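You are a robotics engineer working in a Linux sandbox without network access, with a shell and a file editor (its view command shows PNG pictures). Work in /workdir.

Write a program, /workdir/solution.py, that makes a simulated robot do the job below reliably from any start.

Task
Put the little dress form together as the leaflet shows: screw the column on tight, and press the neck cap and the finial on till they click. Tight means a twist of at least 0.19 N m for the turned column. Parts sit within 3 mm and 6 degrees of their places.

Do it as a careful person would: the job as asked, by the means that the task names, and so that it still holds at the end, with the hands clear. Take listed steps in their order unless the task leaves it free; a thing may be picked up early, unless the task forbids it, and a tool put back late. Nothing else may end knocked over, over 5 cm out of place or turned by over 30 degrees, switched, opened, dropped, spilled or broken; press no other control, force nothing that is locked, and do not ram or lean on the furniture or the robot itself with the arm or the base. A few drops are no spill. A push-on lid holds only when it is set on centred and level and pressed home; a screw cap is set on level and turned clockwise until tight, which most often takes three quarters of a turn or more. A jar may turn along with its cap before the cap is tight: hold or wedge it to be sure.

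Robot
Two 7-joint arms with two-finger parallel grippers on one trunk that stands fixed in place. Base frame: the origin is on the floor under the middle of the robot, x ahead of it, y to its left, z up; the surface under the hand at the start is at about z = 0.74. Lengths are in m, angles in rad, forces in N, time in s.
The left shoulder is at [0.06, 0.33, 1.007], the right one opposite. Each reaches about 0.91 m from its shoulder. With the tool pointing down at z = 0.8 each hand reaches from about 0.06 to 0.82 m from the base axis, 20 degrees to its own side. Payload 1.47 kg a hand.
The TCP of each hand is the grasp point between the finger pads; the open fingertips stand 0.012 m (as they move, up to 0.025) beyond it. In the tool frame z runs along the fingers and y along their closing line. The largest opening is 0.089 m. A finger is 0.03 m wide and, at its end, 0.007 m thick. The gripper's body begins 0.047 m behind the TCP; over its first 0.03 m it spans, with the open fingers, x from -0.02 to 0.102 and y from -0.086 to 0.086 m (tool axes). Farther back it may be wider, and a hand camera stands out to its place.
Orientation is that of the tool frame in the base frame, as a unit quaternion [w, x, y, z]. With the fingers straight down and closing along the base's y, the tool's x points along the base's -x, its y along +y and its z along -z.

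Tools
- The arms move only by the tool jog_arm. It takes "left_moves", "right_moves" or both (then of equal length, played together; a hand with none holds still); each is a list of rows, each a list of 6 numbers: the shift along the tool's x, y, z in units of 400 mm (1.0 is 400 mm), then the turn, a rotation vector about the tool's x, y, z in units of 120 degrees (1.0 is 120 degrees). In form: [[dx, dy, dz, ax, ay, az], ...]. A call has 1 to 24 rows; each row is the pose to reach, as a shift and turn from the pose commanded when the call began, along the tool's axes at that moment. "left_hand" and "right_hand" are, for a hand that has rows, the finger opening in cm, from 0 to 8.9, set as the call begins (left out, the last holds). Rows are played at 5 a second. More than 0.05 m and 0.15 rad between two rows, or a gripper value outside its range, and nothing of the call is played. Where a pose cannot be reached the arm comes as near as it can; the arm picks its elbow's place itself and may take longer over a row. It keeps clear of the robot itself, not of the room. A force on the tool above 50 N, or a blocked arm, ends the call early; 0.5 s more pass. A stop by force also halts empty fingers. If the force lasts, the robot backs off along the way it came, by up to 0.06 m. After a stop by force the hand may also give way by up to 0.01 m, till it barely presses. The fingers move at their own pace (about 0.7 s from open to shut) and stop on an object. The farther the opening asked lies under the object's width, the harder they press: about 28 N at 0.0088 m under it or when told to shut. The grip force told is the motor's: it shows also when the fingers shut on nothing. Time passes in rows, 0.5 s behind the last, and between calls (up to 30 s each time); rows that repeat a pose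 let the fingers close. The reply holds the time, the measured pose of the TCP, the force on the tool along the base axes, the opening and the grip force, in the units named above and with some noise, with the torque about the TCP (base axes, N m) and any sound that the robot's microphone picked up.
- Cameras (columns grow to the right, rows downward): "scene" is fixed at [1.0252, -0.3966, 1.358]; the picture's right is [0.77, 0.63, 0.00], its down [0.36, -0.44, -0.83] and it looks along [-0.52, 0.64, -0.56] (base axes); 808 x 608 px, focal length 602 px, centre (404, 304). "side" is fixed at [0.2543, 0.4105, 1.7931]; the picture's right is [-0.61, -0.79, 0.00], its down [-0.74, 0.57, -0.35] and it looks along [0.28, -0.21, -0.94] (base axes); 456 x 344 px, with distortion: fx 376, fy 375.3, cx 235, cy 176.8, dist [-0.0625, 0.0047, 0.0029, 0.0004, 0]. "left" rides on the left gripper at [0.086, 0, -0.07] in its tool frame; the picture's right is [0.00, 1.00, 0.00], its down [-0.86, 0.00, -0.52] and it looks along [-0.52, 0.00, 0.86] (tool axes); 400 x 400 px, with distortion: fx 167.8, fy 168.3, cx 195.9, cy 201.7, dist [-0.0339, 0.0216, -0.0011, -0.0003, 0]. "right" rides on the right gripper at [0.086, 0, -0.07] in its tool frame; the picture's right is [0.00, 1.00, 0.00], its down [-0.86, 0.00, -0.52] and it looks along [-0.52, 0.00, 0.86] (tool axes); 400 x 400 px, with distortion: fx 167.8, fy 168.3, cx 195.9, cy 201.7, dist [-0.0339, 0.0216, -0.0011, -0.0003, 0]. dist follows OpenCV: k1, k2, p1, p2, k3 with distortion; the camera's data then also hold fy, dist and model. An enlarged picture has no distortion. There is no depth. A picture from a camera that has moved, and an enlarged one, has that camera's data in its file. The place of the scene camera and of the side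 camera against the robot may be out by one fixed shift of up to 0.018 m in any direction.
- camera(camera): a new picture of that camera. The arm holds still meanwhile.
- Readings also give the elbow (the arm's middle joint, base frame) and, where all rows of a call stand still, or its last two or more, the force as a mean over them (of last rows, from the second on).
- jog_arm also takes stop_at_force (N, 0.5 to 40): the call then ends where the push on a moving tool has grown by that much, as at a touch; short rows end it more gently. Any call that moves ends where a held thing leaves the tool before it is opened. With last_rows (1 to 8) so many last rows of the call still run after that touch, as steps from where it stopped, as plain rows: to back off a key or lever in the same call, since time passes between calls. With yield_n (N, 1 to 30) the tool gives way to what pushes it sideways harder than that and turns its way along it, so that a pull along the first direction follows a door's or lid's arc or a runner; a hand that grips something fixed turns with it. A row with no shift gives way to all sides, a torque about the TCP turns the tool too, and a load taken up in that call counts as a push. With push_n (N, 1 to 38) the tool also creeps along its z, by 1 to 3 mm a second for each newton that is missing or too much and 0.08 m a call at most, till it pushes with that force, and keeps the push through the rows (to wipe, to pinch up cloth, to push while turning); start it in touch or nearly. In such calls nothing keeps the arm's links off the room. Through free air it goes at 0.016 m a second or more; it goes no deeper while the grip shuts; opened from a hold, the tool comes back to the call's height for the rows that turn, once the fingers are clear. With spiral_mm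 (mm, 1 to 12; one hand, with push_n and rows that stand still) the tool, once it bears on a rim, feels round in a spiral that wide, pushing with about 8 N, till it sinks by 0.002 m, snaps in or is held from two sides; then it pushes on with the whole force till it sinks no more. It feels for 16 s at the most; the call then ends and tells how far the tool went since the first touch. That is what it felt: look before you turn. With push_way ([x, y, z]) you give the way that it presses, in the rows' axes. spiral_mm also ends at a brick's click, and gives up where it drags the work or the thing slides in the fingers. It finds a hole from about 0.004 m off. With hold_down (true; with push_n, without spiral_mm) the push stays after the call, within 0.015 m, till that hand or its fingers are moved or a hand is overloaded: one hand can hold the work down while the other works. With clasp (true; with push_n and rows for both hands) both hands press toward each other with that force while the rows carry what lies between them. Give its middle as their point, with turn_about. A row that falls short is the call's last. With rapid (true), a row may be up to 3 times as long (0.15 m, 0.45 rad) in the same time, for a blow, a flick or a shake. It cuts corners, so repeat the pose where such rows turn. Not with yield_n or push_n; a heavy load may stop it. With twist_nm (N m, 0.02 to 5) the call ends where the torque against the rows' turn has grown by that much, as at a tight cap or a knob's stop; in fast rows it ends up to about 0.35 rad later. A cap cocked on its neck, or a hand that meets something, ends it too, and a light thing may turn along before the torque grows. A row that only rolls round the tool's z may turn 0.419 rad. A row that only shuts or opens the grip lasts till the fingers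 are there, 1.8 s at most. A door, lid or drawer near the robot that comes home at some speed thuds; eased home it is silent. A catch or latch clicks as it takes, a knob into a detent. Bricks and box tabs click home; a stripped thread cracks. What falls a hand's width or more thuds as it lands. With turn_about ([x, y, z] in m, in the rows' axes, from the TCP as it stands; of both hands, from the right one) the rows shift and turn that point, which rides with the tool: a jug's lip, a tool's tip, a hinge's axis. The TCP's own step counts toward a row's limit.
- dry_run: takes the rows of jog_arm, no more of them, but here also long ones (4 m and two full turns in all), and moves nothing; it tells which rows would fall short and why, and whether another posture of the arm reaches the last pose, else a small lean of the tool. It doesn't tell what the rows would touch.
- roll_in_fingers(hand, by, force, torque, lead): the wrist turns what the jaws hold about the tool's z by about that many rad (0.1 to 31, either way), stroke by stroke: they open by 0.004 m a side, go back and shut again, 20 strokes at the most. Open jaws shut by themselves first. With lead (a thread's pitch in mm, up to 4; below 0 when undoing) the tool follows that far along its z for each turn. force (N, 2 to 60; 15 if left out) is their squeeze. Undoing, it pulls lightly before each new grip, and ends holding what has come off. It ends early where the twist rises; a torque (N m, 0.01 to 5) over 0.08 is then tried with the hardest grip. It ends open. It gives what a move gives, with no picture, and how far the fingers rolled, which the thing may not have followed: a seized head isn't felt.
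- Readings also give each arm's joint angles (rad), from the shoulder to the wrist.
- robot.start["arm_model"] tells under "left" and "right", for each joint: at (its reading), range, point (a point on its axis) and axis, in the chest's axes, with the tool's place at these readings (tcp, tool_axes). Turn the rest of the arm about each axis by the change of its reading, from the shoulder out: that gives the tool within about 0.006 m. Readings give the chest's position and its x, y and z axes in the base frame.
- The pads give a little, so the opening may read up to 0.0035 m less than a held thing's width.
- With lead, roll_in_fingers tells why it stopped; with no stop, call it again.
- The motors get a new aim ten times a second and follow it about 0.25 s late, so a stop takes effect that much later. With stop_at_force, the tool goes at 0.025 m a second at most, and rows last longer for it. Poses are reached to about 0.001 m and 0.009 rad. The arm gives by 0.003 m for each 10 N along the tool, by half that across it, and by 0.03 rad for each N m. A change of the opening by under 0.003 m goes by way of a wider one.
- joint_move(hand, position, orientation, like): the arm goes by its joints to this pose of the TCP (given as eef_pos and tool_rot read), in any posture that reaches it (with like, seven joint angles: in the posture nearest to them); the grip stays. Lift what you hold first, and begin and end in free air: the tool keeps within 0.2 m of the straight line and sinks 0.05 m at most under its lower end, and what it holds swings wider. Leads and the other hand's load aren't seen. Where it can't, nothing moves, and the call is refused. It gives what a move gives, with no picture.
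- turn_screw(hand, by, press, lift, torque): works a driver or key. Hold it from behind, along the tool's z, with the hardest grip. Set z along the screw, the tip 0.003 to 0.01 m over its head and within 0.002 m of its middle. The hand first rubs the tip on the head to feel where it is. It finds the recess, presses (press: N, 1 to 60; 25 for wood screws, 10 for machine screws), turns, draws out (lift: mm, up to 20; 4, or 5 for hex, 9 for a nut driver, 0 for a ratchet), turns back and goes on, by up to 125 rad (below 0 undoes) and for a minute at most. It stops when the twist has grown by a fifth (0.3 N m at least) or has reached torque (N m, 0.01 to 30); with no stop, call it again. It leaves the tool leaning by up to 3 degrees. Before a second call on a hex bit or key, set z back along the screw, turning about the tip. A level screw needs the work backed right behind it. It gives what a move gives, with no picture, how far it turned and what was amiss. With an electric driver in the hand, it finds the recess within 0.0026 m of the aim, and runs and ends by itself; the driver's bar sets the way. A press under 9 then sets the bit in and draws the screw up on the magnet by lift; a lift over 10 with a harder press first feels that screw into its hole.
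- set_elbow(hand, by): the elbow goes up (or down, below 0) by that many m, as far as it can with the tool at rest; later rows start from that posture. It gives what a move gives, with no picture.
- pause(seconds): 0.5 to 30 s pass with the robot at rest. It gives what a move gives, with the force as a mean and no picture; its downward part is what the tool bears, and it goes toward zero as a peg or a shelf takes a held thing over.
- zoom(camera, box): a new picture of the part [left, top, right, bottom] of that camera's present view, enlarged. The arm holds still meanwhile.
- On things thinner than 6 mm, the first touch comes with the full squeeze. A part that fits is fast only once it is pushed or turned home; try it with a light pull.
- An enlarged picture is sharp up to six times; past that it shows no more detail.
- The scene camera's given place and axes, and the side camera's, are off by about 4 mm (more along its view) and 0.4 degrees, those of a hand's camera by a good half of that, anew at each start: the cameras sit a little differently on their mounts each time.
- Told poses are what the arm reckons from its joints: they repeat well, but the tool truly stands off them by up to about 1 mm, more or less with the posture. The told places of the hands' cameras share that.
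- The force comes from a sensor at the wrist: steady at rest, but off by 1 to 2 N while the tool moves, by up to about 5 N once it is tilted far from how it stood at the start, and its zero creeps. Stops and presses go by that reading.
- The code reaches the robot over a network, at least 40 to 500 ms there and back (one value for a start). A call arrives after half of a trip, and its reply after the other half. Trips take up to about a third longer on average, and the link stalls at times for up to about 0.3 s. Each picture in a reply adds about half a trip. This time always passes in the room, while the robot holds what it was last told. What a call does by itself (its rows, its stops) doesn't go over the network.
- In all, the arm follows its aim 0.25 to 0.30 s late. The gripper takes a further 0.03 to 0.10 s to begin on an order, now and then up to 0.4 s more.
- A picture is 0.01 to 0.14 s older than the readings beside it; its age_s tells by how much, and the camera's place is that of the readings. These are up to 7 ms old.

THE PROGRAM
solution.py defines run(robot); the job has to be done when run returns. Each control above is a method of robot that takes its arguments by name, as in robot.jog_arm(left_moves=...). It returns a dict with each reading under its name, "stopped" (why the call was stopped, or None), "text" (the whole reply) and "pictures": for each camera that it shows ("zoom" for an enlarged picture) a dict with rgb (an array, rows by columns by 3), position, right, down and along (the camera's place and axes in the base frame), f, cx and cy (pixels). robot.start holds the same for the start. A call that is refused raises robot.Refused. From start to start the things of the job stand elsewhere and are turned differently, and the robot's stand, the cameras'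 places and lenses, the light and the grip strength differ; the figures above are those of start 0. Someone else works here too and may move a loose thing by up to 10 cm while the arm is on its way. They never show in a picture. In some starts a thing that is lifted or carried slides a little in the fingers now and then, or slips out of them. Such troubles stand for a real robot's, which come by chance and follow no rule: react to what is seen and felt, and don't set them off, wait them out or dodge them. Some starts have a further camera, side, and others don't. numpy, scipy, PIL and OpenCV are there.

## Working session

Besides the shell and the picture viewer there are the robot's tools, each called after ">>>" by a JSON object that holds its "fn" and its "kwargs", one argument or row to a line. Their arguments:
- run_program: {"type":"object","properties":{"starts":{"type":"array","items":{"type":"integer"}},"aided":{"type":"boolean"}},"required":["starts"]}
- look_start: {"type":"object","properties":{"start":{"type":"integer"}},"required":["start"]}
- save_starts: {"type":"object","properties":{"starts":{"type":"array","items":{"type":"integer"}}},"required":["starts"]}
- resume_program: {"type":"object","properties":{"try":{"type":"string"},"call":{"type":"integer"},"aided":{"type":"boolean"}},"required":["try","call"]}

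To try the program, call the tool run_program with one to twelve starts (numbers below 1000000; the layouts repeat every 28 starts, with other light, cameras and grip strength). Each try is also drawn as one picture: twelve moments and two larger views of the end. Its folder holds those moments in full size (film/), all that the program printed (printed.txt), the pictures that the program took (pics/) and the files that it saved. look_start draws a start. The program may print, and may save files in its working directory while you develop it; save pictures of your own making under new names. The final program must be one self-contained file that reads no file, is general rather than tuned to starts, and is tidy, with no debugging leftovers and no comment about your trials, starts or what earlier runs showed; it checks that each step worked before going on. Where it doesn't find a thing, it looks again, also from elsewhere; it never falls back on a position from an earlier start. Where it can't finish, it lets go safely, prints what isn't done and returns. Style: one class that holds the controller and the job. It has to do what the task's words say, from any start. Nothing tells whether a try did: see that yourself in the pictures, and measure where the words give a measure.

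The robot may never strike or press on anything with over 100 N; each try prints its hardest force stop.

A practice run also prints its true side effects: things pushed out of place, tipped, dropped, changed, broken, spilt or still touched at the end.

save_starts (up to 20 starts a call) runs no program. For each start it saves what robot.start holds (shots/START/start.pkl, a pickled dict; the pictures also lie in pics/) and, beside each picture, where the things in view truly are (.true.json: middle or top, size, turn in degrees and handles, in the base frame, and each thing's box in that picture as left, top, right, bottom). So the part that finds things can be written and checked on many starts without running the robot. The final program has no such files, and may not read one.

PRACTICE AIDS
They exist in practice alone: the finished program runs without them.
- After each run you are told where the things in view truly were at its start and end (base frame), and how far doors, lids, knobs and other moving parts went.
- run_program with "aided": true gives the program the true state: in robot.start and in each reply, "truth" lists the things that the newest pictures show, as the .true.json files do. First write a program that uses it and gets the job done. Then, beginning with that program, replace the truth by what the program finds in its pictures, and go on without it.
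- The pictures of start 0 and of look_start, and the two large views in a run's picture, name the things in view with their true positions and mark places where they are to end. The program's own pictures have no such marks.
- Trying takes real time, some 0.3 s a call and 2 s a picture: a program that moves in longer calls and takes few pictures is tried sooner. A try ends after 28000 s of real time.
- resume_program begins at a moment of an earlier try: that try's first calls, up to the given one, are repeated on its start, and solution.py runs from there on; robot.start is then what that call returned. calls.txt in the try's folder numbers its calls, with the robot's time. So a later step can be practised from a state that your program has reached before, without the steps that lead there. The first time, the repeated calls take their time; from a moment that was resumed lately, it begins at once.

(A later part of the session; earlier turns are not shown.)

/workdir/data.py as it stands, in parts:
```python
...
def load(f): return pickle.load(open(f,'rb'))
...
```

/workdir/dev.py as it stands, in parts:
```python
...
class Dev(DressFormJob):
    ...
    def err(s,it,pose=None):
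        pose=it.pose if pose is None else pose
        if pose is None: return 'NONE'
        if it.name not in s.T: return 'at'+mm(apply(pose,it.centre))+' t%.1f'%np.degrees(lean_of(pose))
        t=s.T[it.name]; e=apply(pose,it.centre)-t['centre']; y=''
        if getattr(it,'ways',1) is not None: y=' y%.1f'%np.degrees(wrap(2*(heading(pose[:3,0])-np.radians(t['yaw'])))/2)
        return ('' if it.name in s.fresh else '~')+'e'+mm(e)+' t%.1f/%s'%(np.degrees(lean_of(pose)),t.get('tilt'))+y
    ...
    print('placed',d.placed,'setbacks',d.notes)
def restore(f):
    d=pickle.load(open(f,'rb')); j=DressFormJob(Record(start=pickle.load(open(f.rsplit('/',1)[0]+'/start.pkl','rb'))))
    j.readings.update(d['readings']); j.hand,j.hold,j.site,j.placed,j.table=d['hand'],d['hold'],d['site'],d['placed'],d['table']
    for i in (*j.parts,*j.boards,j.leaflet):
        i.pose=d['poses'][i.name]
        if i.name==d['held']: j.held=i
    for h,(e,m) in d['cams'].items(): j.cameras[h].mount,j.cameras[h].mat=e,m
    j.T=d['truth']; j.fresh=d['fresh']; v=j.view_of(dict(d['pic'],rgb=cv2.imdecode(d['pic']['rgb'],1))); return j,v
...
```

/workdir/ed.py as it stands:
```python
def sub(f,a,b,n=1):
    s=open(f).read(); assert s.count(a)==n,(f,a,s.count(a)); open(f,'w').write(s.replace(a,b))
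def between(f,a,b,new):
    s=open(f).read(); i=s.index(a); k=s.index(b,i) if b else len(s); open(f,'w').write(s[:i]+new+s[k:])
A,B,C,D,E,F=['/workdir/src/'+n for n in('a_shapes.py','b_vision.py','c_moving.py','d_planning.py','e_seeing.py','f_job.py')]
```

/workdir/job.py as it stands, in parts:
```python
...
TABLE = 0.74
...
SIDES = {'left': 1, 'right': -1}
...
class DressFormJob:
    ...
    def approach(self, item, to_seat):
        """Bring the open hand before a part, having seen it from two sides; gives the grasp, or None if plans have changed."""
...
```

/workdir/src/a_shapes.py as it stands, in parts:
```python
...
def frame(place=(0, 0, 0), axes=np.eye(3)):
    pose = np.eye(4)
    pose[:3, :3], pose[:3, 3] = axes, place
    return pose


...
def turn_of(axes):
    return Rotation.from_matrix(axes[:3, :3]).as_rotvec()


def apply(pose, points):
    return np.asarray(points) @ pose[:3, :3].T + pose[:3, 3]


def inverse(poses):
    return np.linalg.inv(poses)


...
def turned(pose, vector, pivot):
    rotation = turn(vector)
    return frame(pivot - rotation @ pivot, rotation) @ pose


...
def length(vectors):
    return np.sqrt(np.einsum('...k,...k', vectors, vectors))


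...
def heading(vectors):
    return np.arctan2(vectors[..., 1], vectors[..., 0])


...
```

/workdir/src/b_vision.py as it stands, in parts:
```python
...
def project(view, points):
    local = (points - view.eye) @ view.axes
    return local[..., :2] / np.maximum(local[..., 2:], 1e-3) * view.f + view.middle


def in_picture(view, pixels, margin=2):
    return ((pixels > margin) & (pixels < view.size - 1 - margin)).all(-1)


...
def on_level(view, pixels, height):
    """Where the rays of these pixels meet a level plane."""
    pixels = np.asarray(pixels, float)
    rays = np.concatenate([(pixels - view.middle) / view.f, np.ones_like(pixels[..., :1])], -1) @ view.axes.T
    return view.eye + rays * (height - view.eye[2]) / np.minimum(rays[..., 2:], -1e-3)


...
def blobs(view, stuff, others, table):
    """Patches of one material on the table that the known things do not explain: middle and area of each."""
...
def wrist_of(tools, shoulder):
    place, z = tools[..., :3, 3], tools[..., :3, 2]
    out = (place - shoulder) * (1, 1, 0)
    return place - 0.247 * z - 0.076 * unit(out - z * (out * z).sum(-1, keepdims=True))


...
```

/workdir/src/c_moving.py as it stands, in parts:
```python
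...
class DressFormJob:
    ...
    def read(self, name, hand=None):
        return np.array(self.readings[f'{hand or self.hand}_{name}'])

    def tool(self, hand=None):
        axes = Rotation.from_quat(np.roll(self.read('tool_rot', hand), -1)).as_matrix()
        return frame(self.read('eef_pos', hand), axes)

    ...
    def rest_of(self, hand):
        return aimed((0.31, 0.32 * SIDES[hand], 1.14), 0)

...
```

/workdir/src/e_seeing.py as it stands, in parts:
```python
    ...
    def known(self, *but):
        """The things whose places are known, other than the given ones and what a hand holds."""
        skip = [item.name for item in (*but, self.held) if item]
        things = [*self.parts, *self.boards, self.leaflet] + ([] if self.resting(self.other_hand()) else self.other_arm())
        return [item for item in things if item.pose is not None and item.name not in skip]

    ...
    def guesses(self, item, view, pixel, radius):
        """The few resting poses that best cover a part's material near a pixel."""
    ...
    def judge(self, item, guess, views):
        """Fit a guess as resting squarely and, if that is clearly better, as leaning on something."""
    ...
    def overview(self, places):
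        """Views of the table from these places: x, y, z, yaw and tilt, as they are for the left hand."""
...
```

View /workdir/runs/022_start34/film.png

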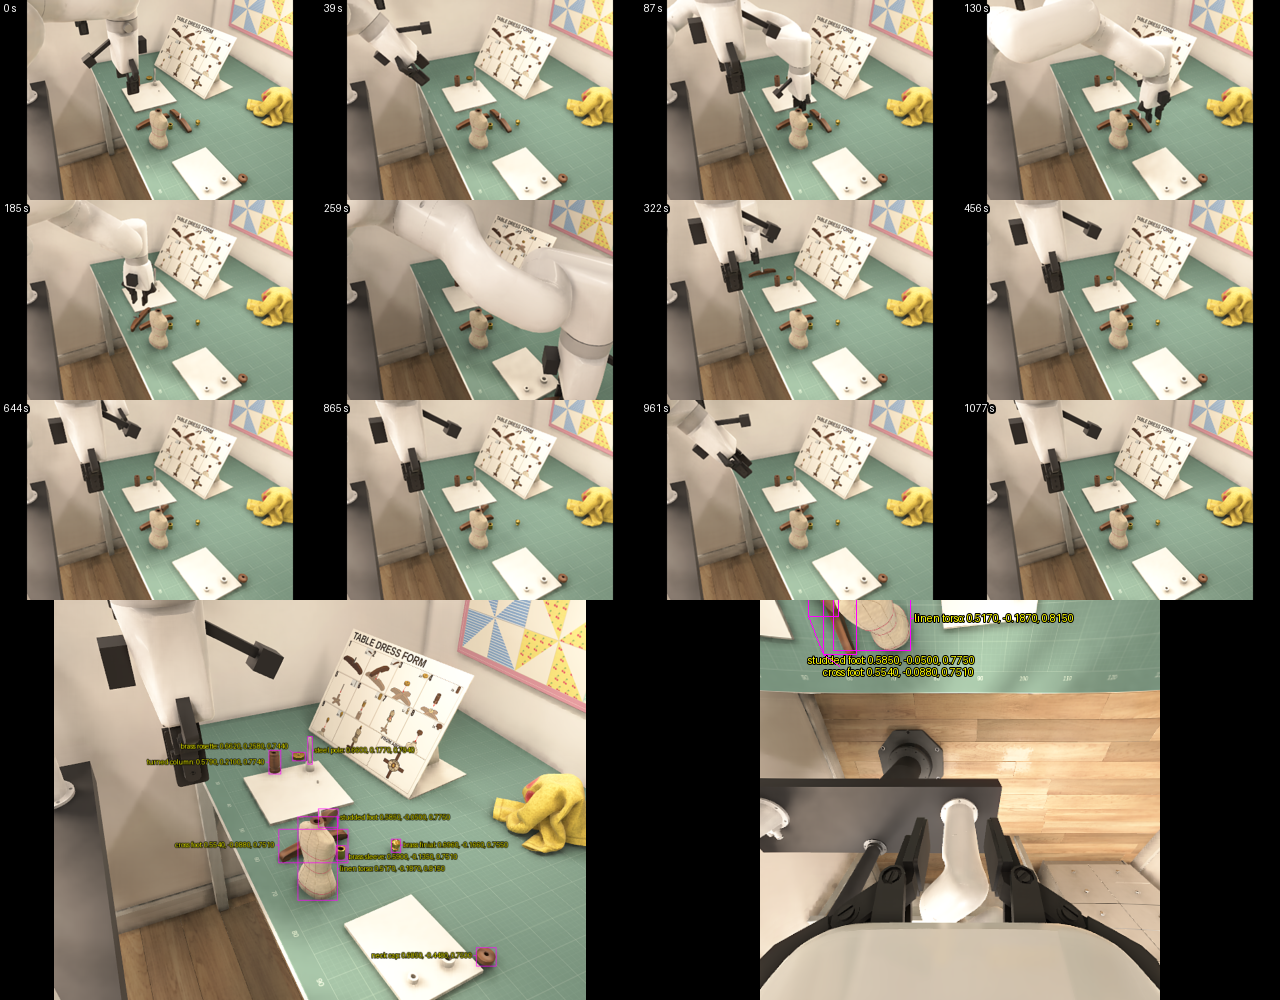

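```bash
cd /workdir && cut -c1-180 runs/022_start8/log.txt | grep -v elbow | sed -n 1,62p; echo; cut -c1-180 runs/022_start10/log.txt | grep -v "elbow\|blocked\|leant" | sed -n 38,78p
```

```text
42 t52 table [ 0.46  -0.74   1.196  0.6  ] cam ['[86.8 0.3 -71.0]', '[83.4 4.4 -68.7]']
42 t52    stufoo e[0.0 0.8 -0.5] t0.0/0 y-0.0
42 t52    crofoo e[0.6 0.2 -4.4] t0.1/3 y-1.6
42 t52    braros e[-0.5 0.2 0.4] t0.0/0
42 t52    turcol e[0.1 -0.0 0.0] t0.0/0
42 t52    stepol e[-0.1 -1.1 -0.8] t0.1/0
42 t52    brasle e[-1.4 2.6 -0.0] t0.0/0
42 t52    lintor NONE
42 t52    neccap e[-1.2 2.3 0.4] t0.0/0
42 t52    brafin e[-0.8 2.0 0.2] t0.0/0
42 t52    stapar e[-0.5 -0.6 -0.8] t0.0/0 y-0.3
42 t52    torboa ~e[-0.9 2.4 -1.7] t0.0/0 y-0.1
42 t52    leaflet at[944.0 224.0 872.5] t0.0
42 t52 site [ 0.562 -0.094] 137 []
42 t52 plan crofoo left seat c1.6 tilt0 roll89 tip [-30.0 -0.0 11.5] cpu3
46 t83   recognise crofoo e[-0.7 -0.6 -0.3] t4.8/3 y-0.7 ['0.86/0', '0.82/0']
46 t83 plan crofoo left seat c1.5 tilt5 roll-96 tip [30.0 0.0 8.0] cpu0
50 t92   confirm True e[-0.4 -0.3 -2.5] t0.3/3 y-0.7 sc0.79
60 t105   hold w17.9 f28 d [-0.4 0.1 -0.3] r0.2 e[0.2 0.2 -2.0] t0.6/3 y-0.8 sc0.78
64 t113   foot True d [-0.2 -1.0 0.1] e[-0.2 -0.2 -0.4] t0.0/0 y-0.3 sc0.86
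67 t117   hold w17.9 f28 d [-0.1 0.1 -0.1] r0.2 e[-0.5 -1.3 -1.8] t0.3/3 y-0.6 sc0.74
67 t117   foot True d [-0.1 0.1 0.2] e[-0.3 -0.1 -0.2] t0.0/0 y-0.3 sc0.72
71 t125   feel 4 True above-2.2 off [0.3 -0.3] F [ 0.  -0.4 -0.5]
74 t128   guide stufoo True d [0.3 -0.4 -0.3] e[-1.0 -0.5 -0.5] t0.0/0 y0.0 sc0.69
74 t128   seated crofoo e[-0.1 -1.0 0.2] t0.1/0 y-0.1 z [0.74, 0.763]
74 t128 plan braros left seat c3.0 tilt0 roll60 tip [0.0 0.0 3.5] cpu1
77 t134   recognise braros e[-0.6 -0.4 0.3] t0.0/0 ['0.94/0', '0.94/0', '0.90/25']
77 t134 plan braros left seat c3.0 tilt0 roll75 tip [0.0 0.0 3.5] cpu0
81 t140   confirm True e[-0.6 -0.4 0.3] t0.0/0 sc0.87
91 t153   hold w32.0 f28 d [-0.0 0.1 -0.1] r0.0 e[-0.5 -0.3 -0.3] t0.1/0 sc0.83
96 t161   foot True d [-0.1 0.5 -0.1] e[-1.1 0.0 -0.6] t0.0/0 y0.1 sc0.83
99 t165   hold w31.6 f28 d [-0.1 -0.0 2.9] r0.0 e[-1.0 -0.5 -0.3] t0.1/0 sc0.76
99 t165   foot True d [-0.1 -0.0 0.3] e[-1.1 -0.0 -0.3] t0.0/0 y-0.0 sc0.61
101 t169 Setback: the brass rosette slipped out of the fingers.
101 t169 SETBACK the brass rosette slipped out of the fingers ['feel', '<genexpr>', 'jog', 'send']
104 t175 plan braros NONE
104 t175 plan braros NONE
104 t175 plan braros NONE
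104 t175 plan braros NONE
104 t175 plan braros NONE
104 t175 search brass rosette
171 t273   found e[439.2 -68.4 -16.4] t25.0/0
171 t273 Setback: there is no way to take the brass rosette.
171 t273 SETBACK there is no way to take the brass rosette ['advance', 'carry', 'approach', 'plan_or_clear']
174 t296 plan braros NONE
174 t296 plan braros NONE
174 t296 plan braros NONE
174 t296 plan braros NONE
174 t296 plan braros NONE
174 t296 search brass rosette
239 t372   found e[441.3 -69.8 -16.4] t25.0/0
239 t372 Setback: there is no way to take the brass rosette.
239 t372 SETBACK there is no way to take the brass rosette ['advance', 'carry', 'approach', 'plan_or_clear']
242 t395 plan braros NONE
242 t395 plan braros NONE
242 t395 plan braros NONE
242 t395 plan braros NONE
242 t395 plan braros NONE
242 t395 search brass rosette
308 t470   found e[439.6 -68.7 -16.4] t25.0/0
308 t470 Setback: there is no way to take the brass rosette.
308 t470 SETBACK there is no way to take the brass rosette ['advance', 'carry', 'approach', 'plan_or_clear']

107 t202 plan braros NONE
107 t202 plan braros NONE
107 t202 plan braros NONE
107 t202 search brass rosette
110 t219   found e[-0.9 0.1 0.4] t0.0/0
110 t219 Setback: there is no way to take the brass rosette.
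110 t219 SETBACK there is no way to take the brass rosette ['advance', 'carry', 'approach', 'plan_or_clear']
113 t225 plan braros right seat c2.9 tilt0 roll-11 tip [0.0 0.0 3.5] cpu1
116 t230   recognise braros e[-0.4 0.1 -0.3] t0.0/0 ['0.95/0', '0.95/0', '0.89/25', '0.88/25']
116 t230 plan braros right seat c3.1 tilt0 roll2 tip [0.0 0.0 3.5] cpu0
118 t233   confirm True e[-0.3 -0.1 0.1] t0.0/0 sc0.83
127 t246   hold w31.5 f20 d [0.3 0.0 -0.4] r0.1 e[-0.2 -0.2 0.4] t0.4/0 sc0.91
128 t249 Setback: the brass rosette slipped out of the fingers.
128 t249 SETBACK the brass rosette slipped out of the fingers ['sweep', 'play', 'jog', 'send']
131 t254 search brass rosette
134 t258   found e[-1.8 0.2 0.4] t0.0/0
134 t258 plan braros right seat c3.0 tilt0 roll8 tip [0.0 0.0 3.5] cpu1
137 t263   recognise braros e[-0.7 -0.3 -0.3] t0.0/0 ['0.94/0', '0.95/0', '0.89/25']
137 t263 plan braros right seat c3.1 tilt0 roll6 tip [0.0 0.0 3.5] cpu0
139 t266   confirm True e[-0.7 -0.4 -0.0] t0.0/0 sc0.84
148 t280   hold w31.5 f21 d [0.3 0.0 -0.4] r0.1 e[-0.4 -0.8 0.1] t0.2/0 sc0.91
151 t284   foot True d [0.2 -0.9 -0.2] e[-0.7 -0.6 -0.7] t0.2/0 y0.5 sc0.85
154 t288   hold w31.5 f21 d [0.1 -0.1 -0.0] r0.1 e[-0.1 -0.4 -0.6] t0.4/0 sc0.87
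154 t288   foot True d [-0.0 -0.1 -0.2] e[-0.7 -0.7 -0.9] t0.2/0 y0.4 sc0.59
158 t296   ! jog_arm right {'stop_at_force': 4} hardest press of base, trunk or arm so far: 38 N stops so far: 2 F [ 0.2 -0.3  0.3]
158 t296   feel 4 True above0.7 off [-0.1 -0.8] F [ 0.2 -0.3  0.3]
161 t299   guide stufoo True d [-0.9 -0.3 0.3] e[-0.6 -1.0 -0.6] t0.1/0 y0.2 sc0.60
161 t299   seated braros e[-0.4 -0.6 0.1] t0.0/0 z [0.763, 0.772]
161 t299 plan turcol right seat c4.2 tilt60 roll-17 tip [-3.1 0.0 26.3] cpu1
164 t304   recognise turcol e[-1.0 -0.7 -0.2] t90.0/90 ['0.91/90', '0.91/90', '0.90/90']
164 t304 plan turcol right seat c4.2 tilt60 roll-17 tip [-3.8 0.0 27.6] cpu0
167 t310   confirm True e[-0.9 -0.7 0.4] t90.0/90 sc0.57
176 t323   hold w26.0 f22 d [0.4 0.1 0.2] r0.0 e[0.1 -0.5 0.2] t90.0/90 sc0.57
179 t330   foot True d [0.4 1.2 -0.1] e[-0.2 0.2 -0.7] t0.1/0 y0.4 sc0.86
183 t336   hold w26.0 f21 d [0.0 0.0 0.3] r0.0 e[-0.2 -0.5 0.6] t0.2/0 sc0.71
183 t336   foot True d [-0.2 -0.2 0.9] e[-0.3 -0.0 0.2] t0.1/0 y0.4 sc0.88
187 t343   ! jog_arm right {'stop_at_force': 4} hardest press of base, trunk or arm so far: 38 N stops so far: 2 F [-0.3 -1.2  0.9]
187 t343   feel 4 True above7.7 off [0.6 -0.0] F [-0.3 -1.2  0.9]
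192 t350   ! jog_arm right {'stop_at_force': 4} hardest press of base, trunk or arm so far: 38 N stops so far: 2 F [-1.  -0.4  1.4]
192 t350   feel 4 True above3.8 off [1.5 -1.5] F [-1.  -0.4  1.4]
194 t354   holder cross foot right c4.1 tilt60 camz0.87 tip [-55.5 0.0 17.2] cpu2
```

```bash
cd /workdir && cat > tmp/j1.py <<'E'
import pickle,glob,numpy as np
np.set_printoptions(precision=2,suppress=True,linewidth=200)
s=pickle.load(open('runs/022_start10/start.pkl','rb'))
for h in('left','right'):
    m=s['arm_model'][h]
    for k,v in m.items(): print(h,k,np.array(v).round(3).tolist())
for f in sorted(glob.glob('runs/022_start10/s[0-9]*.pkl'))[::3]:
    d=pickle.load(open(f,'rb')); r=d['readings']; h=d['hand']
    print(f[-22:].ljust(22),h[0],np.array(r[h+'_eef_pos']),np.array(r[h+'_joint angles']),np.array(r[h+'_elbow']),'| L',np.array(r['left_joint angles']) if h!='left' else '')
E
python tmp/j1.py
```

```text
left at [0.69, -0.253, -0.246, 2.118, -0.063, 1.269, -2.672]
left range [[-3.054, 3.054], [-2.025, 2.059], [-3.054, 3.054], [-0.052, 3.159], [-3.054, 3.054], [-1.658, 3.107], [-3.054, 3.054]]
left point [[0.06, 0.33, 0.0], [0.06, 0.33, 0.0], [0.004, 0.377, 0.284], [0.05, 0.355, 0.296], [0.364, 0.201, 0.268], [0.364, 0.201, 0.268], [0.432, 0.166, 0.171]]
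left axis [[0.0, 0.0, -1.0], [0.637, 0.771, 0.0], [0.193, -0.159, -0.968], [0.436, 0.898, -0.061], [-0.851, 0.433, 0.297], [0.453, 0.891, -0.001], [0.0, 0.001, 1.0]]Traceback (most recent call last):
  File "/workdir/tmp/j1.py", line 6, in <module>
    for k,v in m.items(): print(h,k,np.array(v).round(3).tolist())
                                    ~~~~~~~~~~~~~~~~~^^^
numpy._core._exceptions._UFuncOutputCastingError: Cannot cast ufunc 'multiply' output from dtype('float64') to dtype('bool') with casting rule 'same_kind'
```

```bash
cd /workdir && sed -i 's/print(h,k,np.array(v).round(3).tolist())/print(h,k,v)/' tmp/j1.py && python tmp/j1.py | tail -n +5;  cut -c1-180 runs/022_start10/log.txt | grep -v "elbow\|blocked\|leant" | sed -n 1,38p
```

```text
left slides [False, False, False, False, False, False, False]
left tcp [0.4315, 0.1661, 0.0216]
left tool_axes [[-1.0, 0.0007, 0.0004], [0.0007, 1.0, -0.0006], [-0.0004, -0.0006, -1.0]]
right at [1.41546, -0.50423, -0.87057, 2.19458, -0.39252, 1.309, -2.42409]
right range [[-3.05433, 3.05433], [-2.02458, 2.05949], [-3.05433, 3.05433], [-0.05236, 3.15905], [-3.05433, 3.05433], [-1.65806, 3.10669], [-3.05433, 3.05433]]
right point [[0.06, -0.33, 0.0], [0.06, -0.33, 0.0], [0.0381, -0.4698, 0.2565], [0.0823, -0.4468, 0.2729], [0.365, -0.2394, 0.2534], [0.365, -0.2394, 0.2534], [0.4223, -0.1894, 0.1564]]
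right axis [[0.0, 0.0, 1.0], [-0.9879, 0.1548, 0.0], [-0.0748, -0.4773, 0.8756], [-0.533, 0.7612, 0.3694], [0.7277, 0.6352, -0.2588], [-0.6576, 0.7533, -0.0002], [0.0002, -0.0001, -1.0]]
right slides [False, False, False, False, False, False, False]
right tcp [0.4223, -0.1894, 0.0066]
right tool_axes [[-1.0, -0.0001, -0.0002], [-0.0001, 1.0, -0.0001], [0.0002, -0.0001, -1.0]]
t10/s013_calibrate.pkl r [ 0.55 -0.22  1.06] [ 0.02 -0.35  0.21  2.41 -0.23  0.41  0.44] [ 0.01 -0.32  1.3 ] | L [-0.78 -0.85  0.41  2.13  0.32  1.8  -0.42]
t10/s031_calibrate.pkl l [0.55 0.22 1.06] [-0.88 -0.69  1.03  2.36  0.84  0.57 -0.35] [-0.01  0.17  1.25] | L 
rt10/s044_approach.pkl l [ 0.49 -0.05  0.81] [-2.06 -0.56  2.73  1.8   0.3   0.84  0.36] [0.17 0.17 1.23] | L 
/s061_check_seated.pkl l [ 0.58 -0.04  0.81] [-2.17 -0.82  2.64  1.4   0.44  1.03 -1.72] [0.22 0.14 1.17] | L 
10/s094_check_hold.pkl r [ 0.75 -0.19  0.8 ] [ 0.12  0.92  0.14  1.2  -0.17  0.91  0.28] [ 0.32 -0.29  1.14] | L [-2.7   0.75  2.92  2.15 -0.15  1.73  0.26]
/s107_check_seated.pkl r [ 0.59 -0.08  0.81] [ 0.42  0.53  0.05  1.8  -0.16  0.76  1.1 ] [ 0.24 -0.25  1.23] | L [-2.7   0.75  2.92  2.15 -0.15  1.73  0.26]
rt10/s118_approach.pkl r [ 0.47 -0.15  0.81] [ 0.3   0.18  0.12  2.33 -0.04  0.62  0.01] [ 0.16 -0.29  1.29] | L [-2.7   0.75  2.92  2.15 -0.15  1.73  0.26]
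rt10/s137_approach.pkl r [ 0.4  -0.2   0.81] [ 0.28 -0.06  0.08  2.64  0.01  0.56 -0.17] [ 0.09 -0.32  1.3 ] | L [-2.7   0.75  2.92  2.15 -0.15  1.73  0.26]
10/s151_find_stand.pkl r [ 0.5  -0.11  0.84] [ 0.34  0.24  0.13  2.14 -0.04  0.76 -0.03] [ 0.17 -0.28  1.28] | L [-2.7   0.75  2.92  2.15 -0.15  1.73  0.26]
rt10/s164_approach.pkl r [0.38 0.02 0.82] [ 0.6   0.23  0.24  2.21 -0.09  0.71  0.4 ] [ 0.15 -0.25  1.28] | L [-2.7   0.75  2.92  2.15 -0.15  1.73  0.26]
10/s179_find_stand.pkl r [ 0.49 -0.03  0.84] [ 0.46  0.36  0.16  1.96 -0.08  0.83  1.19] [ 0.19 -0.25  1.26] | L [-2.69  0.75  2.92  2.15 -0.15  1.73  0.26]
10/s215_find_stand.pkl l [ 0.53 -0.04  0.88] [-2.06 -0.56  2.63  1.58  0.3   1.07 -0.07] [0.17 0.17 1.23] | L 
rt10/s297_approach.pkl l [0.6  0.22 0.85] [-2.35 -0.46  2.47  1.88  0.36  0.92 -0.22] [0.2  0.23 1.25] | L 
art10/s314_line_up.pkl l [ 0.57 -0.07  0.9 ] [-2.13 -0.73  2.62  1.27  0.37  1.23 -0.31] [0.21 0.15 1.19] | L 
rt10/s328_approach.pkl l [0.75 0.12 0.81] [-2.51 -1.05  2.53  1.06  0.6   1.05 -0.18] [0.3  0.19 1.12] | L 
rt10/s343_approach.pkl l [0.64 0.21 0.83] [-2.34 -0.69  2.45  1.67  0.4   0.96 -0.42] [0.23 0.2  1.21] | L 
10/s357_find_stand.pkl l [ 0.51 -0.01  0.95] [-1.98 -0.38  2.53  1.66  0.23  1.18 -0.3 ] [0.15 0.21 1.26] | L 
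rt10/s383_approach.pkl r [ 0.57 -0.29  0.95] [ 1.13  0.35 -1.19  1.88  0.36  1.16 -0.39] [ 0.16 -0.24  1.27] | L [-2.46  0.79  2.8   2.14 -0.25  1.77  0.39]
10/s399_find_stand.pkl r [ 0.49 -0.11  0.95] [ 1.61  0.18 -1.18  2.    0.18  1.07 -0.12] [ 0.11 -0.26  1.29] | L [-2.46  0.79  2.8   2.14 -0.25  1.77  0.39]
rt10/s417_approach.pkl r [ 0.39 -0.23  0.82] [ 1.55 -0.43 -1.33  2.63 -0.65  0.74  0.62] [ 0.11 -0.44  1.28] | L [-2.52  0.78  2.84  2.14 -0.23  1.76  0.35]
10/s432_find_stand.pkl r [ 0.49 -0.11  1.05] [ 2.2  -0.23 -1.6   1.76 -0.23  1.38  0.12] [ 0.14 -0.36  1.29] | L [-2.52  0.78  2.83  2.14 -0.23  1.76  0.35]
rt10/s450_approach.pkl r [ 0.52 -0.29  0.82] [ 2.06 -0.54 -1.93  2.22 -0.7   0.85  0.57] [ 0.18 -0.45  1.25] | L [-2.52  0.78  2.83  2.14 -0.23  1.76  0.36]
art10/s466_line_up.pkl r [ 0.57 -0.07  1.05] [ 2.81 -0.59 -1.96  1.34 -0.54  1.56  0.27] [ 0.25 -0.34  1.24] | L [-2.52  0.78  2.83  2.14 -0.23  1.76  0.36]
37 t54 table [ 0.408 -0.784  1.196  0.552] cam ['[85.3 2.0 -68.2]', '[84.8 0.9 -72.5]']
37 t54    stufoo e[-2.9 -0.1 -0.6] t0.1/0 y-0.3
37 t54    crofoo e[-3.8 1.5 -0.1] t0.2/0 y0.2
37 t54    braros e[-1.5 0.9 -2.8] t3.3/0
37 t54    turcol e[-2.9 -0.1 0.4] t90.0/90
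37 t54    stepol e[-0.2 -1.6 -1.0] t0.1/0
37 t54    brasle e[-0.4 -3.0 -0.0] t0.0/0
37 t54    lintor e[-2.7 1.9 -0.3] t0.1/0 y-0.3
37 t54    neccap e[-2.8 -0.0 0.3] t0.0/0
37 t54    brafin e[-2.4 -0.2 0.1] t0.0/0
37 t54    stapar e[-0.2 -2.1 -1.0] t0.0/0 y-0.2
37 t54    torboa ~e[-2.0 0.0 -1.6] t0.0/0 y0.0
37 t54    leaflet ~e[-13.0 11.0 -0.5] t0.0/0 y8.0
37 t54 site [ 0.568 -0.068] 60 []
37 t54 plan stufoo left seat c1.1 tilt0 roll32 tip [30.0 -0.0 6.0] cpu4
40 t84   recognise stufoo e[-0.5 -0.2 -1.0] t0.1/0 y-0.5 ['0.83/0', '0.83/0']
40 t84 plan stufoo left seat c1.1 tilt0 roll32 tip [30.0 0.0 6.0] cpu0
44 t90   confirm True e[-0.5 -0.3 -1.3] t0.2/0 y-0.6 sc0.85
52 t102   hold w18.0 f21 d [0.3 0.0 -0.5] r0.4 e[-0.1 -0.7 -0.6] t0.6/0 y-0.8 sc0.82
55 t108   hold w18.0 f21 d [0.3 -0.0 0.3] r0.3 e[-1.2 -0.5 -0.4] t0.6/0 y0.2 sc0.85
61 t117   seated stufoo e[-0.9 0.4 -0.3] t0.2/0 y-0.0 z [0.74, 0.781]
61 t117 plan crofoo right seat c2.1 tilt7 roll-10 tip [30.8 0.0 8.1] cpu3
66 t134 plan crofoo right seat c2.1 tilt7 roll-10 tip [30.8 0.0 8.1] cpu0
73 t145 plan crofoo right seat c2.1 tilt7 roll-10 tip [30.8 0.0 8.1] cpu0
80 t157   recognise crofoo e[-0.5 0.5 -0.6] t0.2/0 y0.4 ['0.90/0', '0.88/0']
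80 t157 plan crofoo right seat c1.7 tilt7 roll-10 tip [30.8 -0.0 8.1] cpu0
84 t164   confirm True e[-1.1 0.0 0.1] t0.3/0 y0.2 sc0.82
94 t179   hold w18.0 f21 d [-0.0 0.1 -0.0] r0.3 e[-0.6 0.1 -0.3] t0.2/0 y0.1 sc0.89
98 t186   foot True d [0.6 0.1 -0.4] e[-0.4 0.5 -0.6] t0.2/0 y0.4 sc0.91
102 t192   hold w18.0 f21 d [-0.4 -0.1 2.3] r1.8 e[-0.6 0.0 -1.4] t1.8/3 y0.3 sc0.94
102 t192   foot True d [-0.1 -0.0 0.5] e[-0.4 0.5 -0.2] t0.2/0 y0.4 sc0.88
104 t199   ! jog_arm right {'stop_at_force': 4} hardest press of base, trunk or arm so far: 38 N stops so far: 2 F [ 0.3 -0.1  0.5]
104 t199   feel 4 True above-1.7 off [1.2 -0.0] F [ 0.3 -0.1  0.5]
107 t202   guide stufoo True d [0.5 -0.2 -0.4] e[-0.9 0.3 -0.5] t0.2/0 y0.3 sc0.83
107 t202   seated crofoo e[-1.6 0.8 0.2] t0.1/0 y0.5 z [0.74, 0.763]
107 t202 plan braros NONE
107 t202 plan braros NONE
107 t202 plan braros NONE
```

```bash
cd /workdir && cat > tmp/k1.py <<'E'
from dev import *
from scipy.optimize import least_squares
import glob
np.set_printoptions(precision=2,suppress=True,linewidth=200)
def reckon(model, angles, joints=7):
    pose = frame()
    for angle, at, point, axis in list(zip(angles, model['at'], model['point'], model['axis']))[:joints]:
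        pose = pose @ turned(frame(), np.multiply(axis, angle - at), np.array(point))
    return pose
def fk(m,q): return frame([0,0,1.007])@reckon(m,q)@frame(m['tcp'],np.transpose(m['tool_axes']))
def elbow(m,q): return apply(reckon(m,q,3),m['point'][3])+[0,0,1.007]
def plain(j,m,h,q,goal):
    sh=j.shoulders[h]
    def miss(x):
        d=inverse(goal)@fk(m,x); return np.r_[d[:3,3],0.3*turn_of(d),x[2]]
    x0=np.r_[-SIDES[h]*heading(wrist_of(goal,sh)-sh),0,0,q[3:]]
    r=least_squares(miss,x0); return r.x,r.cost
if __name__=='__main__':
  for n in range(14):
    s=pickle.load(open(f'shots/{n}/start.pkl','rb')); j=DressFormJob(Record(start=s))
    for h in SIDES:
        m=s['arm_model'][h]; q=j.read('joint angles',h); j.hand=h
        goal=j.rest_of(h); q0=q.copy(); q0[6]=0; q0[4]=0
        t=time.time(); p,c=plain(j,m,h,q0,goal)
        way=np.array([fk(m,x) for x in np.linspace(q,p,11)]); el=np.array([elbow(m,x) for x in np.linspace(q,p,11)])
        print(n,h[0],j.tool()[:3,3],q,'e%.3f'%length((fk(m,q)-j.tool())[:3,3]),'->',p,'zmin%.2f'%way[:,2,3].min(),'xmax%.2f'%way[:,0,3].max(),'|y|%.2f'%abs(way[:,1,3]).max(),'el|y|%.2f'%abs(el[:,1]).max(),'wall',j.table[:,1].round(2))
E
python tmp/k1.py
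```

```text
0 l [0.21 0.58 1.09] [-1.82 -0.76  0.51  2.23  0.34  1.6   1.72] e0.001 -> [ 0.04 -0.72  0.    2.15  0.    1.71  0.04] zmin1.09 xmax0.31 |y|0.58 el|y|0.34 wall [-0.58  0.7 ]
0 r [ 0.46 -0.02  1.03] [ 0.55  0.1   0.11  1.75 -0.01  1.3  -2.48] e0.001 -> [ 0.04 -0.72  0.    2.15 -0.    1.71  0.04] zmin1.03 xmax0.46 |y|0.32 el|y|0.35 wall [-0.58  0.7 ]
1 l [0.42 0.19 1.07] [ 1.27 -0.43 -0.72  2.05 -0.28  1.43 -2.51] e0.000 -> [ 0.04 -0.72  0.    2.15  0.    1.71  0.04] zmin1.07 xmax0.42 |y|0.32 el|y|0.43 wall [-0.65  0.69]
1 r [ 0.42 -0.19  1.04] [ 1.15 -0.4  -0.65  2.14 -0.25  1.33 -2.55] e0.001 -> [ 0.04 -0.72  0.    2.15 -0.    1.71  0.04] zmin1.04 xmax0.42 |y|0.32 el|y|0.42 wall [-0.65  0.69]
2 l [0.39 0.04 1.05] [ 0.57 -0.13  0.15  1.93  0.02  1.34 -2.43] e0.000 -> [ 0.04 -0.72  0.    2.15  0.    1.71  0.04] zmin1.05 xmax0.40 |y|0.32 el|y|0.35 wall [-0.79  0.54]
2 r [ 0.39 -0.36  1.05] [-1.1  -0.73  0.71  2.23  0.45  1.51  2.58] e0.000 -> [ 0.04 -0.72 -0.    2.15 -0.    1.71  0.04] zmin1.05 xmax0.39 |y|0.36 el|y|0.34 wall [-0.79  0.54]
3 l [0.44 0.14 1.05] [ 0.71 -0.19 -0.23  2.01 -0.04  1.32 -2.64] e0.001 -> [ 0.04 -0.72 -0.    2.15  0.    1.71  0.04] zmin1.05 xmax0.44 |y|0.32 el|y|0.37 wall [-0.7   0.64]
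3 r [ 0.46 -0.23  1.01] [ 1.58 -0.59 -1.09  2.11 -0.53  1.36 -2.46] e0.000 -> [ 0.04 -0.72 -0.    2.15  0.    1.71  0.04] zmin1.01 xmax0.46 |y|0.33 el|y|0.48 wall [-0.7   0.64]
4 l [0.38 0.26 1.09] [ 1.11 -0.66 -0.61  2.13 -0.36  1.58 -2.54] e0.001 -> [ 0.04 -0.72 -0.    2.15 -0.    1.71  0.04] zmin1.09 xmax0.38 |y|0.32 el|y|0.47 wall [-0.59  0.69]
4 r [ 0.45 -0.09  1.  ] [ 0.45 -0.04  0.1   1.99  0.    1.19 -2.59] e0.001 -> [ 0.04 -0.72  0.    2.15  0.    1.71  0.04] zmin1.00 xmax0.46 |y|0.32 el|y|0.34 wall [-0.59  0.69]
5 l [0.4  0.23 1.06] [ 1.22 -0.57 -0.7   2.15 -0.36  1.45 -2.49] e0.001 -> [ 0.04 -0.72  0.    2.15 -0.    1.71  0.04] zmin1.06 xmax0.40 |y|0.32 el|y|0.46 wall [-0.63  0.69]
5 r [ 0.48 -0.13  0.99] [ 0.37 -0.04  0.07  2.02  0.    1.16 -2.71] e0.000 -> [ 0.04 -0.72 -0.    2.15 -0.    1.71  0.04] zmin0.99 xmax0.48 |y|0.32 el|y|0.34 wall [-0.63  0.69]
6 l [0.44 0.14 1.01] [ 0.7  -0.18 -0.23  2.11 -0.04  1.21 -2.65] e0.001 -> [ 0.04 -0.72  0.    2.15 -0.    1.71  0.04] zmin1.01 xmax0.44 |y|0.32 el|y|0.36 wall [-0.78  0.54]
6 r [ 0.42 -0.2   1.08] [ 1.41 -0.53 -0.8   2.02 -0.37  1.51 -2.44] e0.000 -> [ 0.04 -0.72 -0.    2.15 -0.    1.71  0.04] zmin1.08 xmax0.42 |y|0.32 el|y|0.45 wall [-0.78  0.54]
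7 l [0.45 0.28 1.03] [ 1.54 -0.79 -1.04  2.11 -0.66  1.52 -2.44] e0.001 -> [ 0.04 -0.72  0.    2.15  0.    1.71  0.04] zmin1.03 xmax0.45 |y|0.34 el|y|0.52 wall [-0.64  0.69]
7 r [ 0.37 -0.12  1.08] [ 0.99 -0.37 -0.33  2.08 -0.12  1.42 -2.44] e0.001 -> [ 0.04 -0.72  0.    2.15 -0.    1.71  0.04] zmin1.08 xmax0.37 |y|0.32 el|y|0.40 wall [-0.64  0.69]
8 l [0.44 0.13 1.01] [ 0.86 -0.15 -0.35  2.06 -0.06  1.22 -2.61] e0.001 -> [ 0.04 -0.72 -0.    2.15 -0.    1.71  0.04] zmin1.01 xmax0.44 |y|0.32 el|y|0.37 wall [-0.76  0.59]
8 r [ 0.4  -0.23  1.06] [ 1.34 -0.65 -0.77  2.16 -0.44  1.5  -2.42] e0.001 -> [ 0.04 -0.72  0.    2.15 -0.    1.71  0.04] zmin1.06 xmax0.40 |y|0.32 el|y|0.48 wall [-0.76  0.59]
9 l [0.47 0.13 1.01] [ 0.46 -0.05 -0.01  1.98 -0.    1.21 -2.68] e0.001 -> [ 0.04 -0.72 -0.    2.15 -0.    1.71  0.04] zmin1.01 xmax0.47 |y|0.32 el|y|0.35 wall [-0.72  0.59]
9 r [ 0.43 -0.16  1.03] [ 1.45 -0.4  -0.87  2.1  -0.31  1.32 -2.45] e0.000 -> [ 0.04 -0.72 -0.    2.15 -0.    1.71  0.04] zmin1.03 xmax0.43 |y|0.32 el|y|0.43 wall [-0.72  0.59]
10 l [0.43 0.17 1.03] [ 0.69 -0.25 -0.25  2.12 -0.06  1.27 -2.67] e0.000 -> [ 0.04 -0.72  0.    2.15  0.    1.71  0.04] zmin1.03 xmax0.43 |y|0.32 el|y|0.37 wall [-0.72  0.54]
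10 r [ 0.42 -0.19  1.01] [ 1.42 -0.5  -0.87  2.19 -0.39  1.31 -2.42] e0.001 -> [ 0.04 -0.72 -0.    2.15  0.    1.71  0.04] zmin1.01 xmax0.42 |y|0.32 el|y|0.45 wall [-0.72  0.54]
11 l [0.4  0.23 1.09] [ 1.05 -0.53 -0.57  2.08 -0.28  1.52 -2.58] e0.000 -> [ 0.04 -0.72  0.    2.15 -0.    1.71  0.04] zmin1.09 xmax0.40 |y|0.32 el|y|0.44 wall [-0.63  0.63]
11 r [ 0.45 -0.11  1.01] [ 0.53 -0.09 -0.    2.02  0.    1.21 -2.62] e0.001 -> [ 0.04 -0.72  0.    2.15  0.    1.71  0.04] zmin1.01 xmax0.45 |y|0.32 el|y|0.35 wall [-0.63  0.63]
12 l [0.41 0.22 1.07] [ 0.64 -0.41 -0.27  2.12 -0.11  1.42 -2.73] e0.000 -> [ 0.04 -0.72 -0.    2.15 -0.    1.71  0.04] zmin1.07 xmax0.41 |y|0.32 el|y|0.38 wall [-0.69  0.64]
12 r [ 0.43 -0.18  1.02] [ 1.43 -0.47 -0.87  2.16 -0.36  1.31 -2.43] e0.001 -> [ 0.04 -0.72  0.    2.15  0.    1.71  0.04] zmin1.02 xmax0.43 |y|0.32 el|y|0.44 wall [-0.69  0.64]
13 l [0.56 0.34 1.01] [ 1.86 -0.8  -1.43  1.79 -0.79  1.52 -2.6 ] e0.000 -> [ 0.04 -0.72 -0.    2.15 -0.    1.71  0.04] zmin1.01 xmax0.56 |y|0.38 el|y|0.52 wall [-0.59  0.74]
13 r [ 0.38 -0.1   1.09] [ 0.81 -0.28 -0.15  1.98 -0.04  1.44 -2.47] e0.000 -> [ 0.04 -0.72  0.    2.15  0.    1.71  0.04] zmin1.09 xmax0.38 |y|0.32 el|y|0.37 wall [-0.59  0.74]
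```

```bash
cd /workdir && ls runs/022_start8/s0[0-4]*; cat > tmp/d1.py <<'E'
from dev import *
import glob
fs=sorted(glob.glob('runs/022_start8/s0[0-4]*overview.pkl'))[:4]
out=[]
j0,_=restore(sorted(glob.glob('runs/022_start8/s*approach.pkl'))[0]); it=j0.parts[6]; t=j0.T[it.name]; print(t)
for f in fs:
    j,v=restore(f); p=project(v,np.array(t['centre'])); print(f,v.size,p)
    if not in_picture(v,p): continue
    x,y=p.astype(int); c=np.s_[max(y-150,0):y+150,max(x-150,0):x+150]
    a=np.hstack([cv2.resize(v.rgb[c],(300,300)),cv2.resize(np.uint8(np.dstack([v.like['linen'],v.like['mat'],v.like['wood']])[c]*255),(300,300))]); out.append(a)
    for pixel,count in blobs(v,'linen',j0.known(*j0.boards),j0.table):
        spot=on_level(v,pixel,TABLE+0.015); area=count*(length(spot-v.eye)/v.f)**2
        if area>0.001:
            print('  blob',pixel.round(),round(area,4))
            for g in j0.guesses(it,v,pixel,0.06):
                r=j0.judge(it,g,[v]); print('     ',round(g.overlap,2),j0.err(it,r.pose),'sc%.2f merit%.2f worth%.2f'%(r.score,r.merit,r.worth))
cv2.imwrite('tmp/v.png',np.vstack(out)[...,::-1])
E
python tmp/d1.py
```

```text
runs/022_start8/s011_calibrate.pkl
runs/022_start8/s017_overview.pkl
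runs/022_start8/s023_overview.pkl
runs/022_start8/s029_calibrate.pkl
runs/022_start8/s035_overview.pkl
runs/022_start8/s042_overview.pkl
runs/022_start8/s046_approach.pkl
{'name': 'linen torso', 'centre': [0.5, -0.221, 0.769], 'size': [0.077, 0.059, 0.15], 'yaw': -97.0, 'tilt': 87, 'foot_top_z': [0.734, 0.803]}
runs/022_start8/s017_overview.pkl [790 784] [339.14406622 558.46105098]
  blob [482. 401.] 0.003
  blob [338. 523.] 0.0074Traceback (most recent call last):
  File "/workdir/tmp/d1.py", line 16, in <module>
    r=j0.judge(it,g,[v]); print('     ',round(g.overlap,2),j0.err(it,r.pose),'sc%.2f merit%.2f worth%.2f'%(r.score,r.merit,r.worth))
                                                           ^^^^^^
AttributeError: 'DressFormJob' object has no attribute 'err'
```

View /workdir/tmp/v.png

```text
The path /workdir/tmp/v.png does not exist. Please provide a valid path.
```

```bash
cd /workdir && python - <<'E'
from ed import *
sub('dev.py',"def restore(f):","DressFormJob.err=Dev.err\ndef restore(f):")
E
python tmp/d1.py
```

```text
{'name': 'linen torso', 'centre': [0.5, -0.221, 0.769], 'size': [0.077, 0.059, 0.15], 'yaw': -97.0, 'tilt': 87, 'foot_top_z': [0.734, 0.803]}
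runs/022_start8/s017_overview.pkl [790 784] [339.14406622 558.46105098]
  blob [482. 401.] 0.003
  blob [338. 523.] 0.0074
      0.65 e[-2.5 -2.4 46.0] t0.2/87 y-80.0 sc0.20 merit0.24 worth0.20
      0.63 e[-2.5 -1.0 45.9] t0.1/87 y-82.1 sc0.13 merit0.15 worth0.12
      0.63 e[10.6 -2.8 45.8] t0.1/87 y77.0 sc0.15 merit0.18 worth0.14
      0.62 e[-4.0 -2.6 45.4] t0.2/87 y-75.4 sc0.17 merit0.20 worth0.16
      0.62 e[42.0 -6.6 45.7] t0.2/87 y67.9 sc0.15 merit0.17 worth0.14
runs/022_start8/s023_overview.pkl [790 784] [422.6935133  528.30561177]
  blob [408. 463.] 0.0131
      0.67 e[-27.0 10.0 45.6] t0.1/87 y-80.6 sc0.15 merit0.19 worth0.15
      0.66 e[-26.4 9.1 46.2] t0.2/87 y-68.3 sc0.16 merit0.19 worth0.16
      0.66 e[-26.8 9.5 45.7] t0.1/87 y-78.8 sc0.14 merit0.17 worth0.14
      0.66 e[-22.9 10.1 45.7] t0.2/87 y-87.3 sc0.13 merit0.16 worth0.13
      0.65 e[-26.8 8.4 45.9] t0.1/87 y-76.0 sc0.13 merit0.16 worth0.13
  blob [ 20. 464.] 0.0089
runs/022_start8/s035_overview.pkl [790 784] [1024.66973385  561.04177568]
runs/022_start8/s042_overview.pkl [790 784] [934.11786177 671.1250143 ]
```

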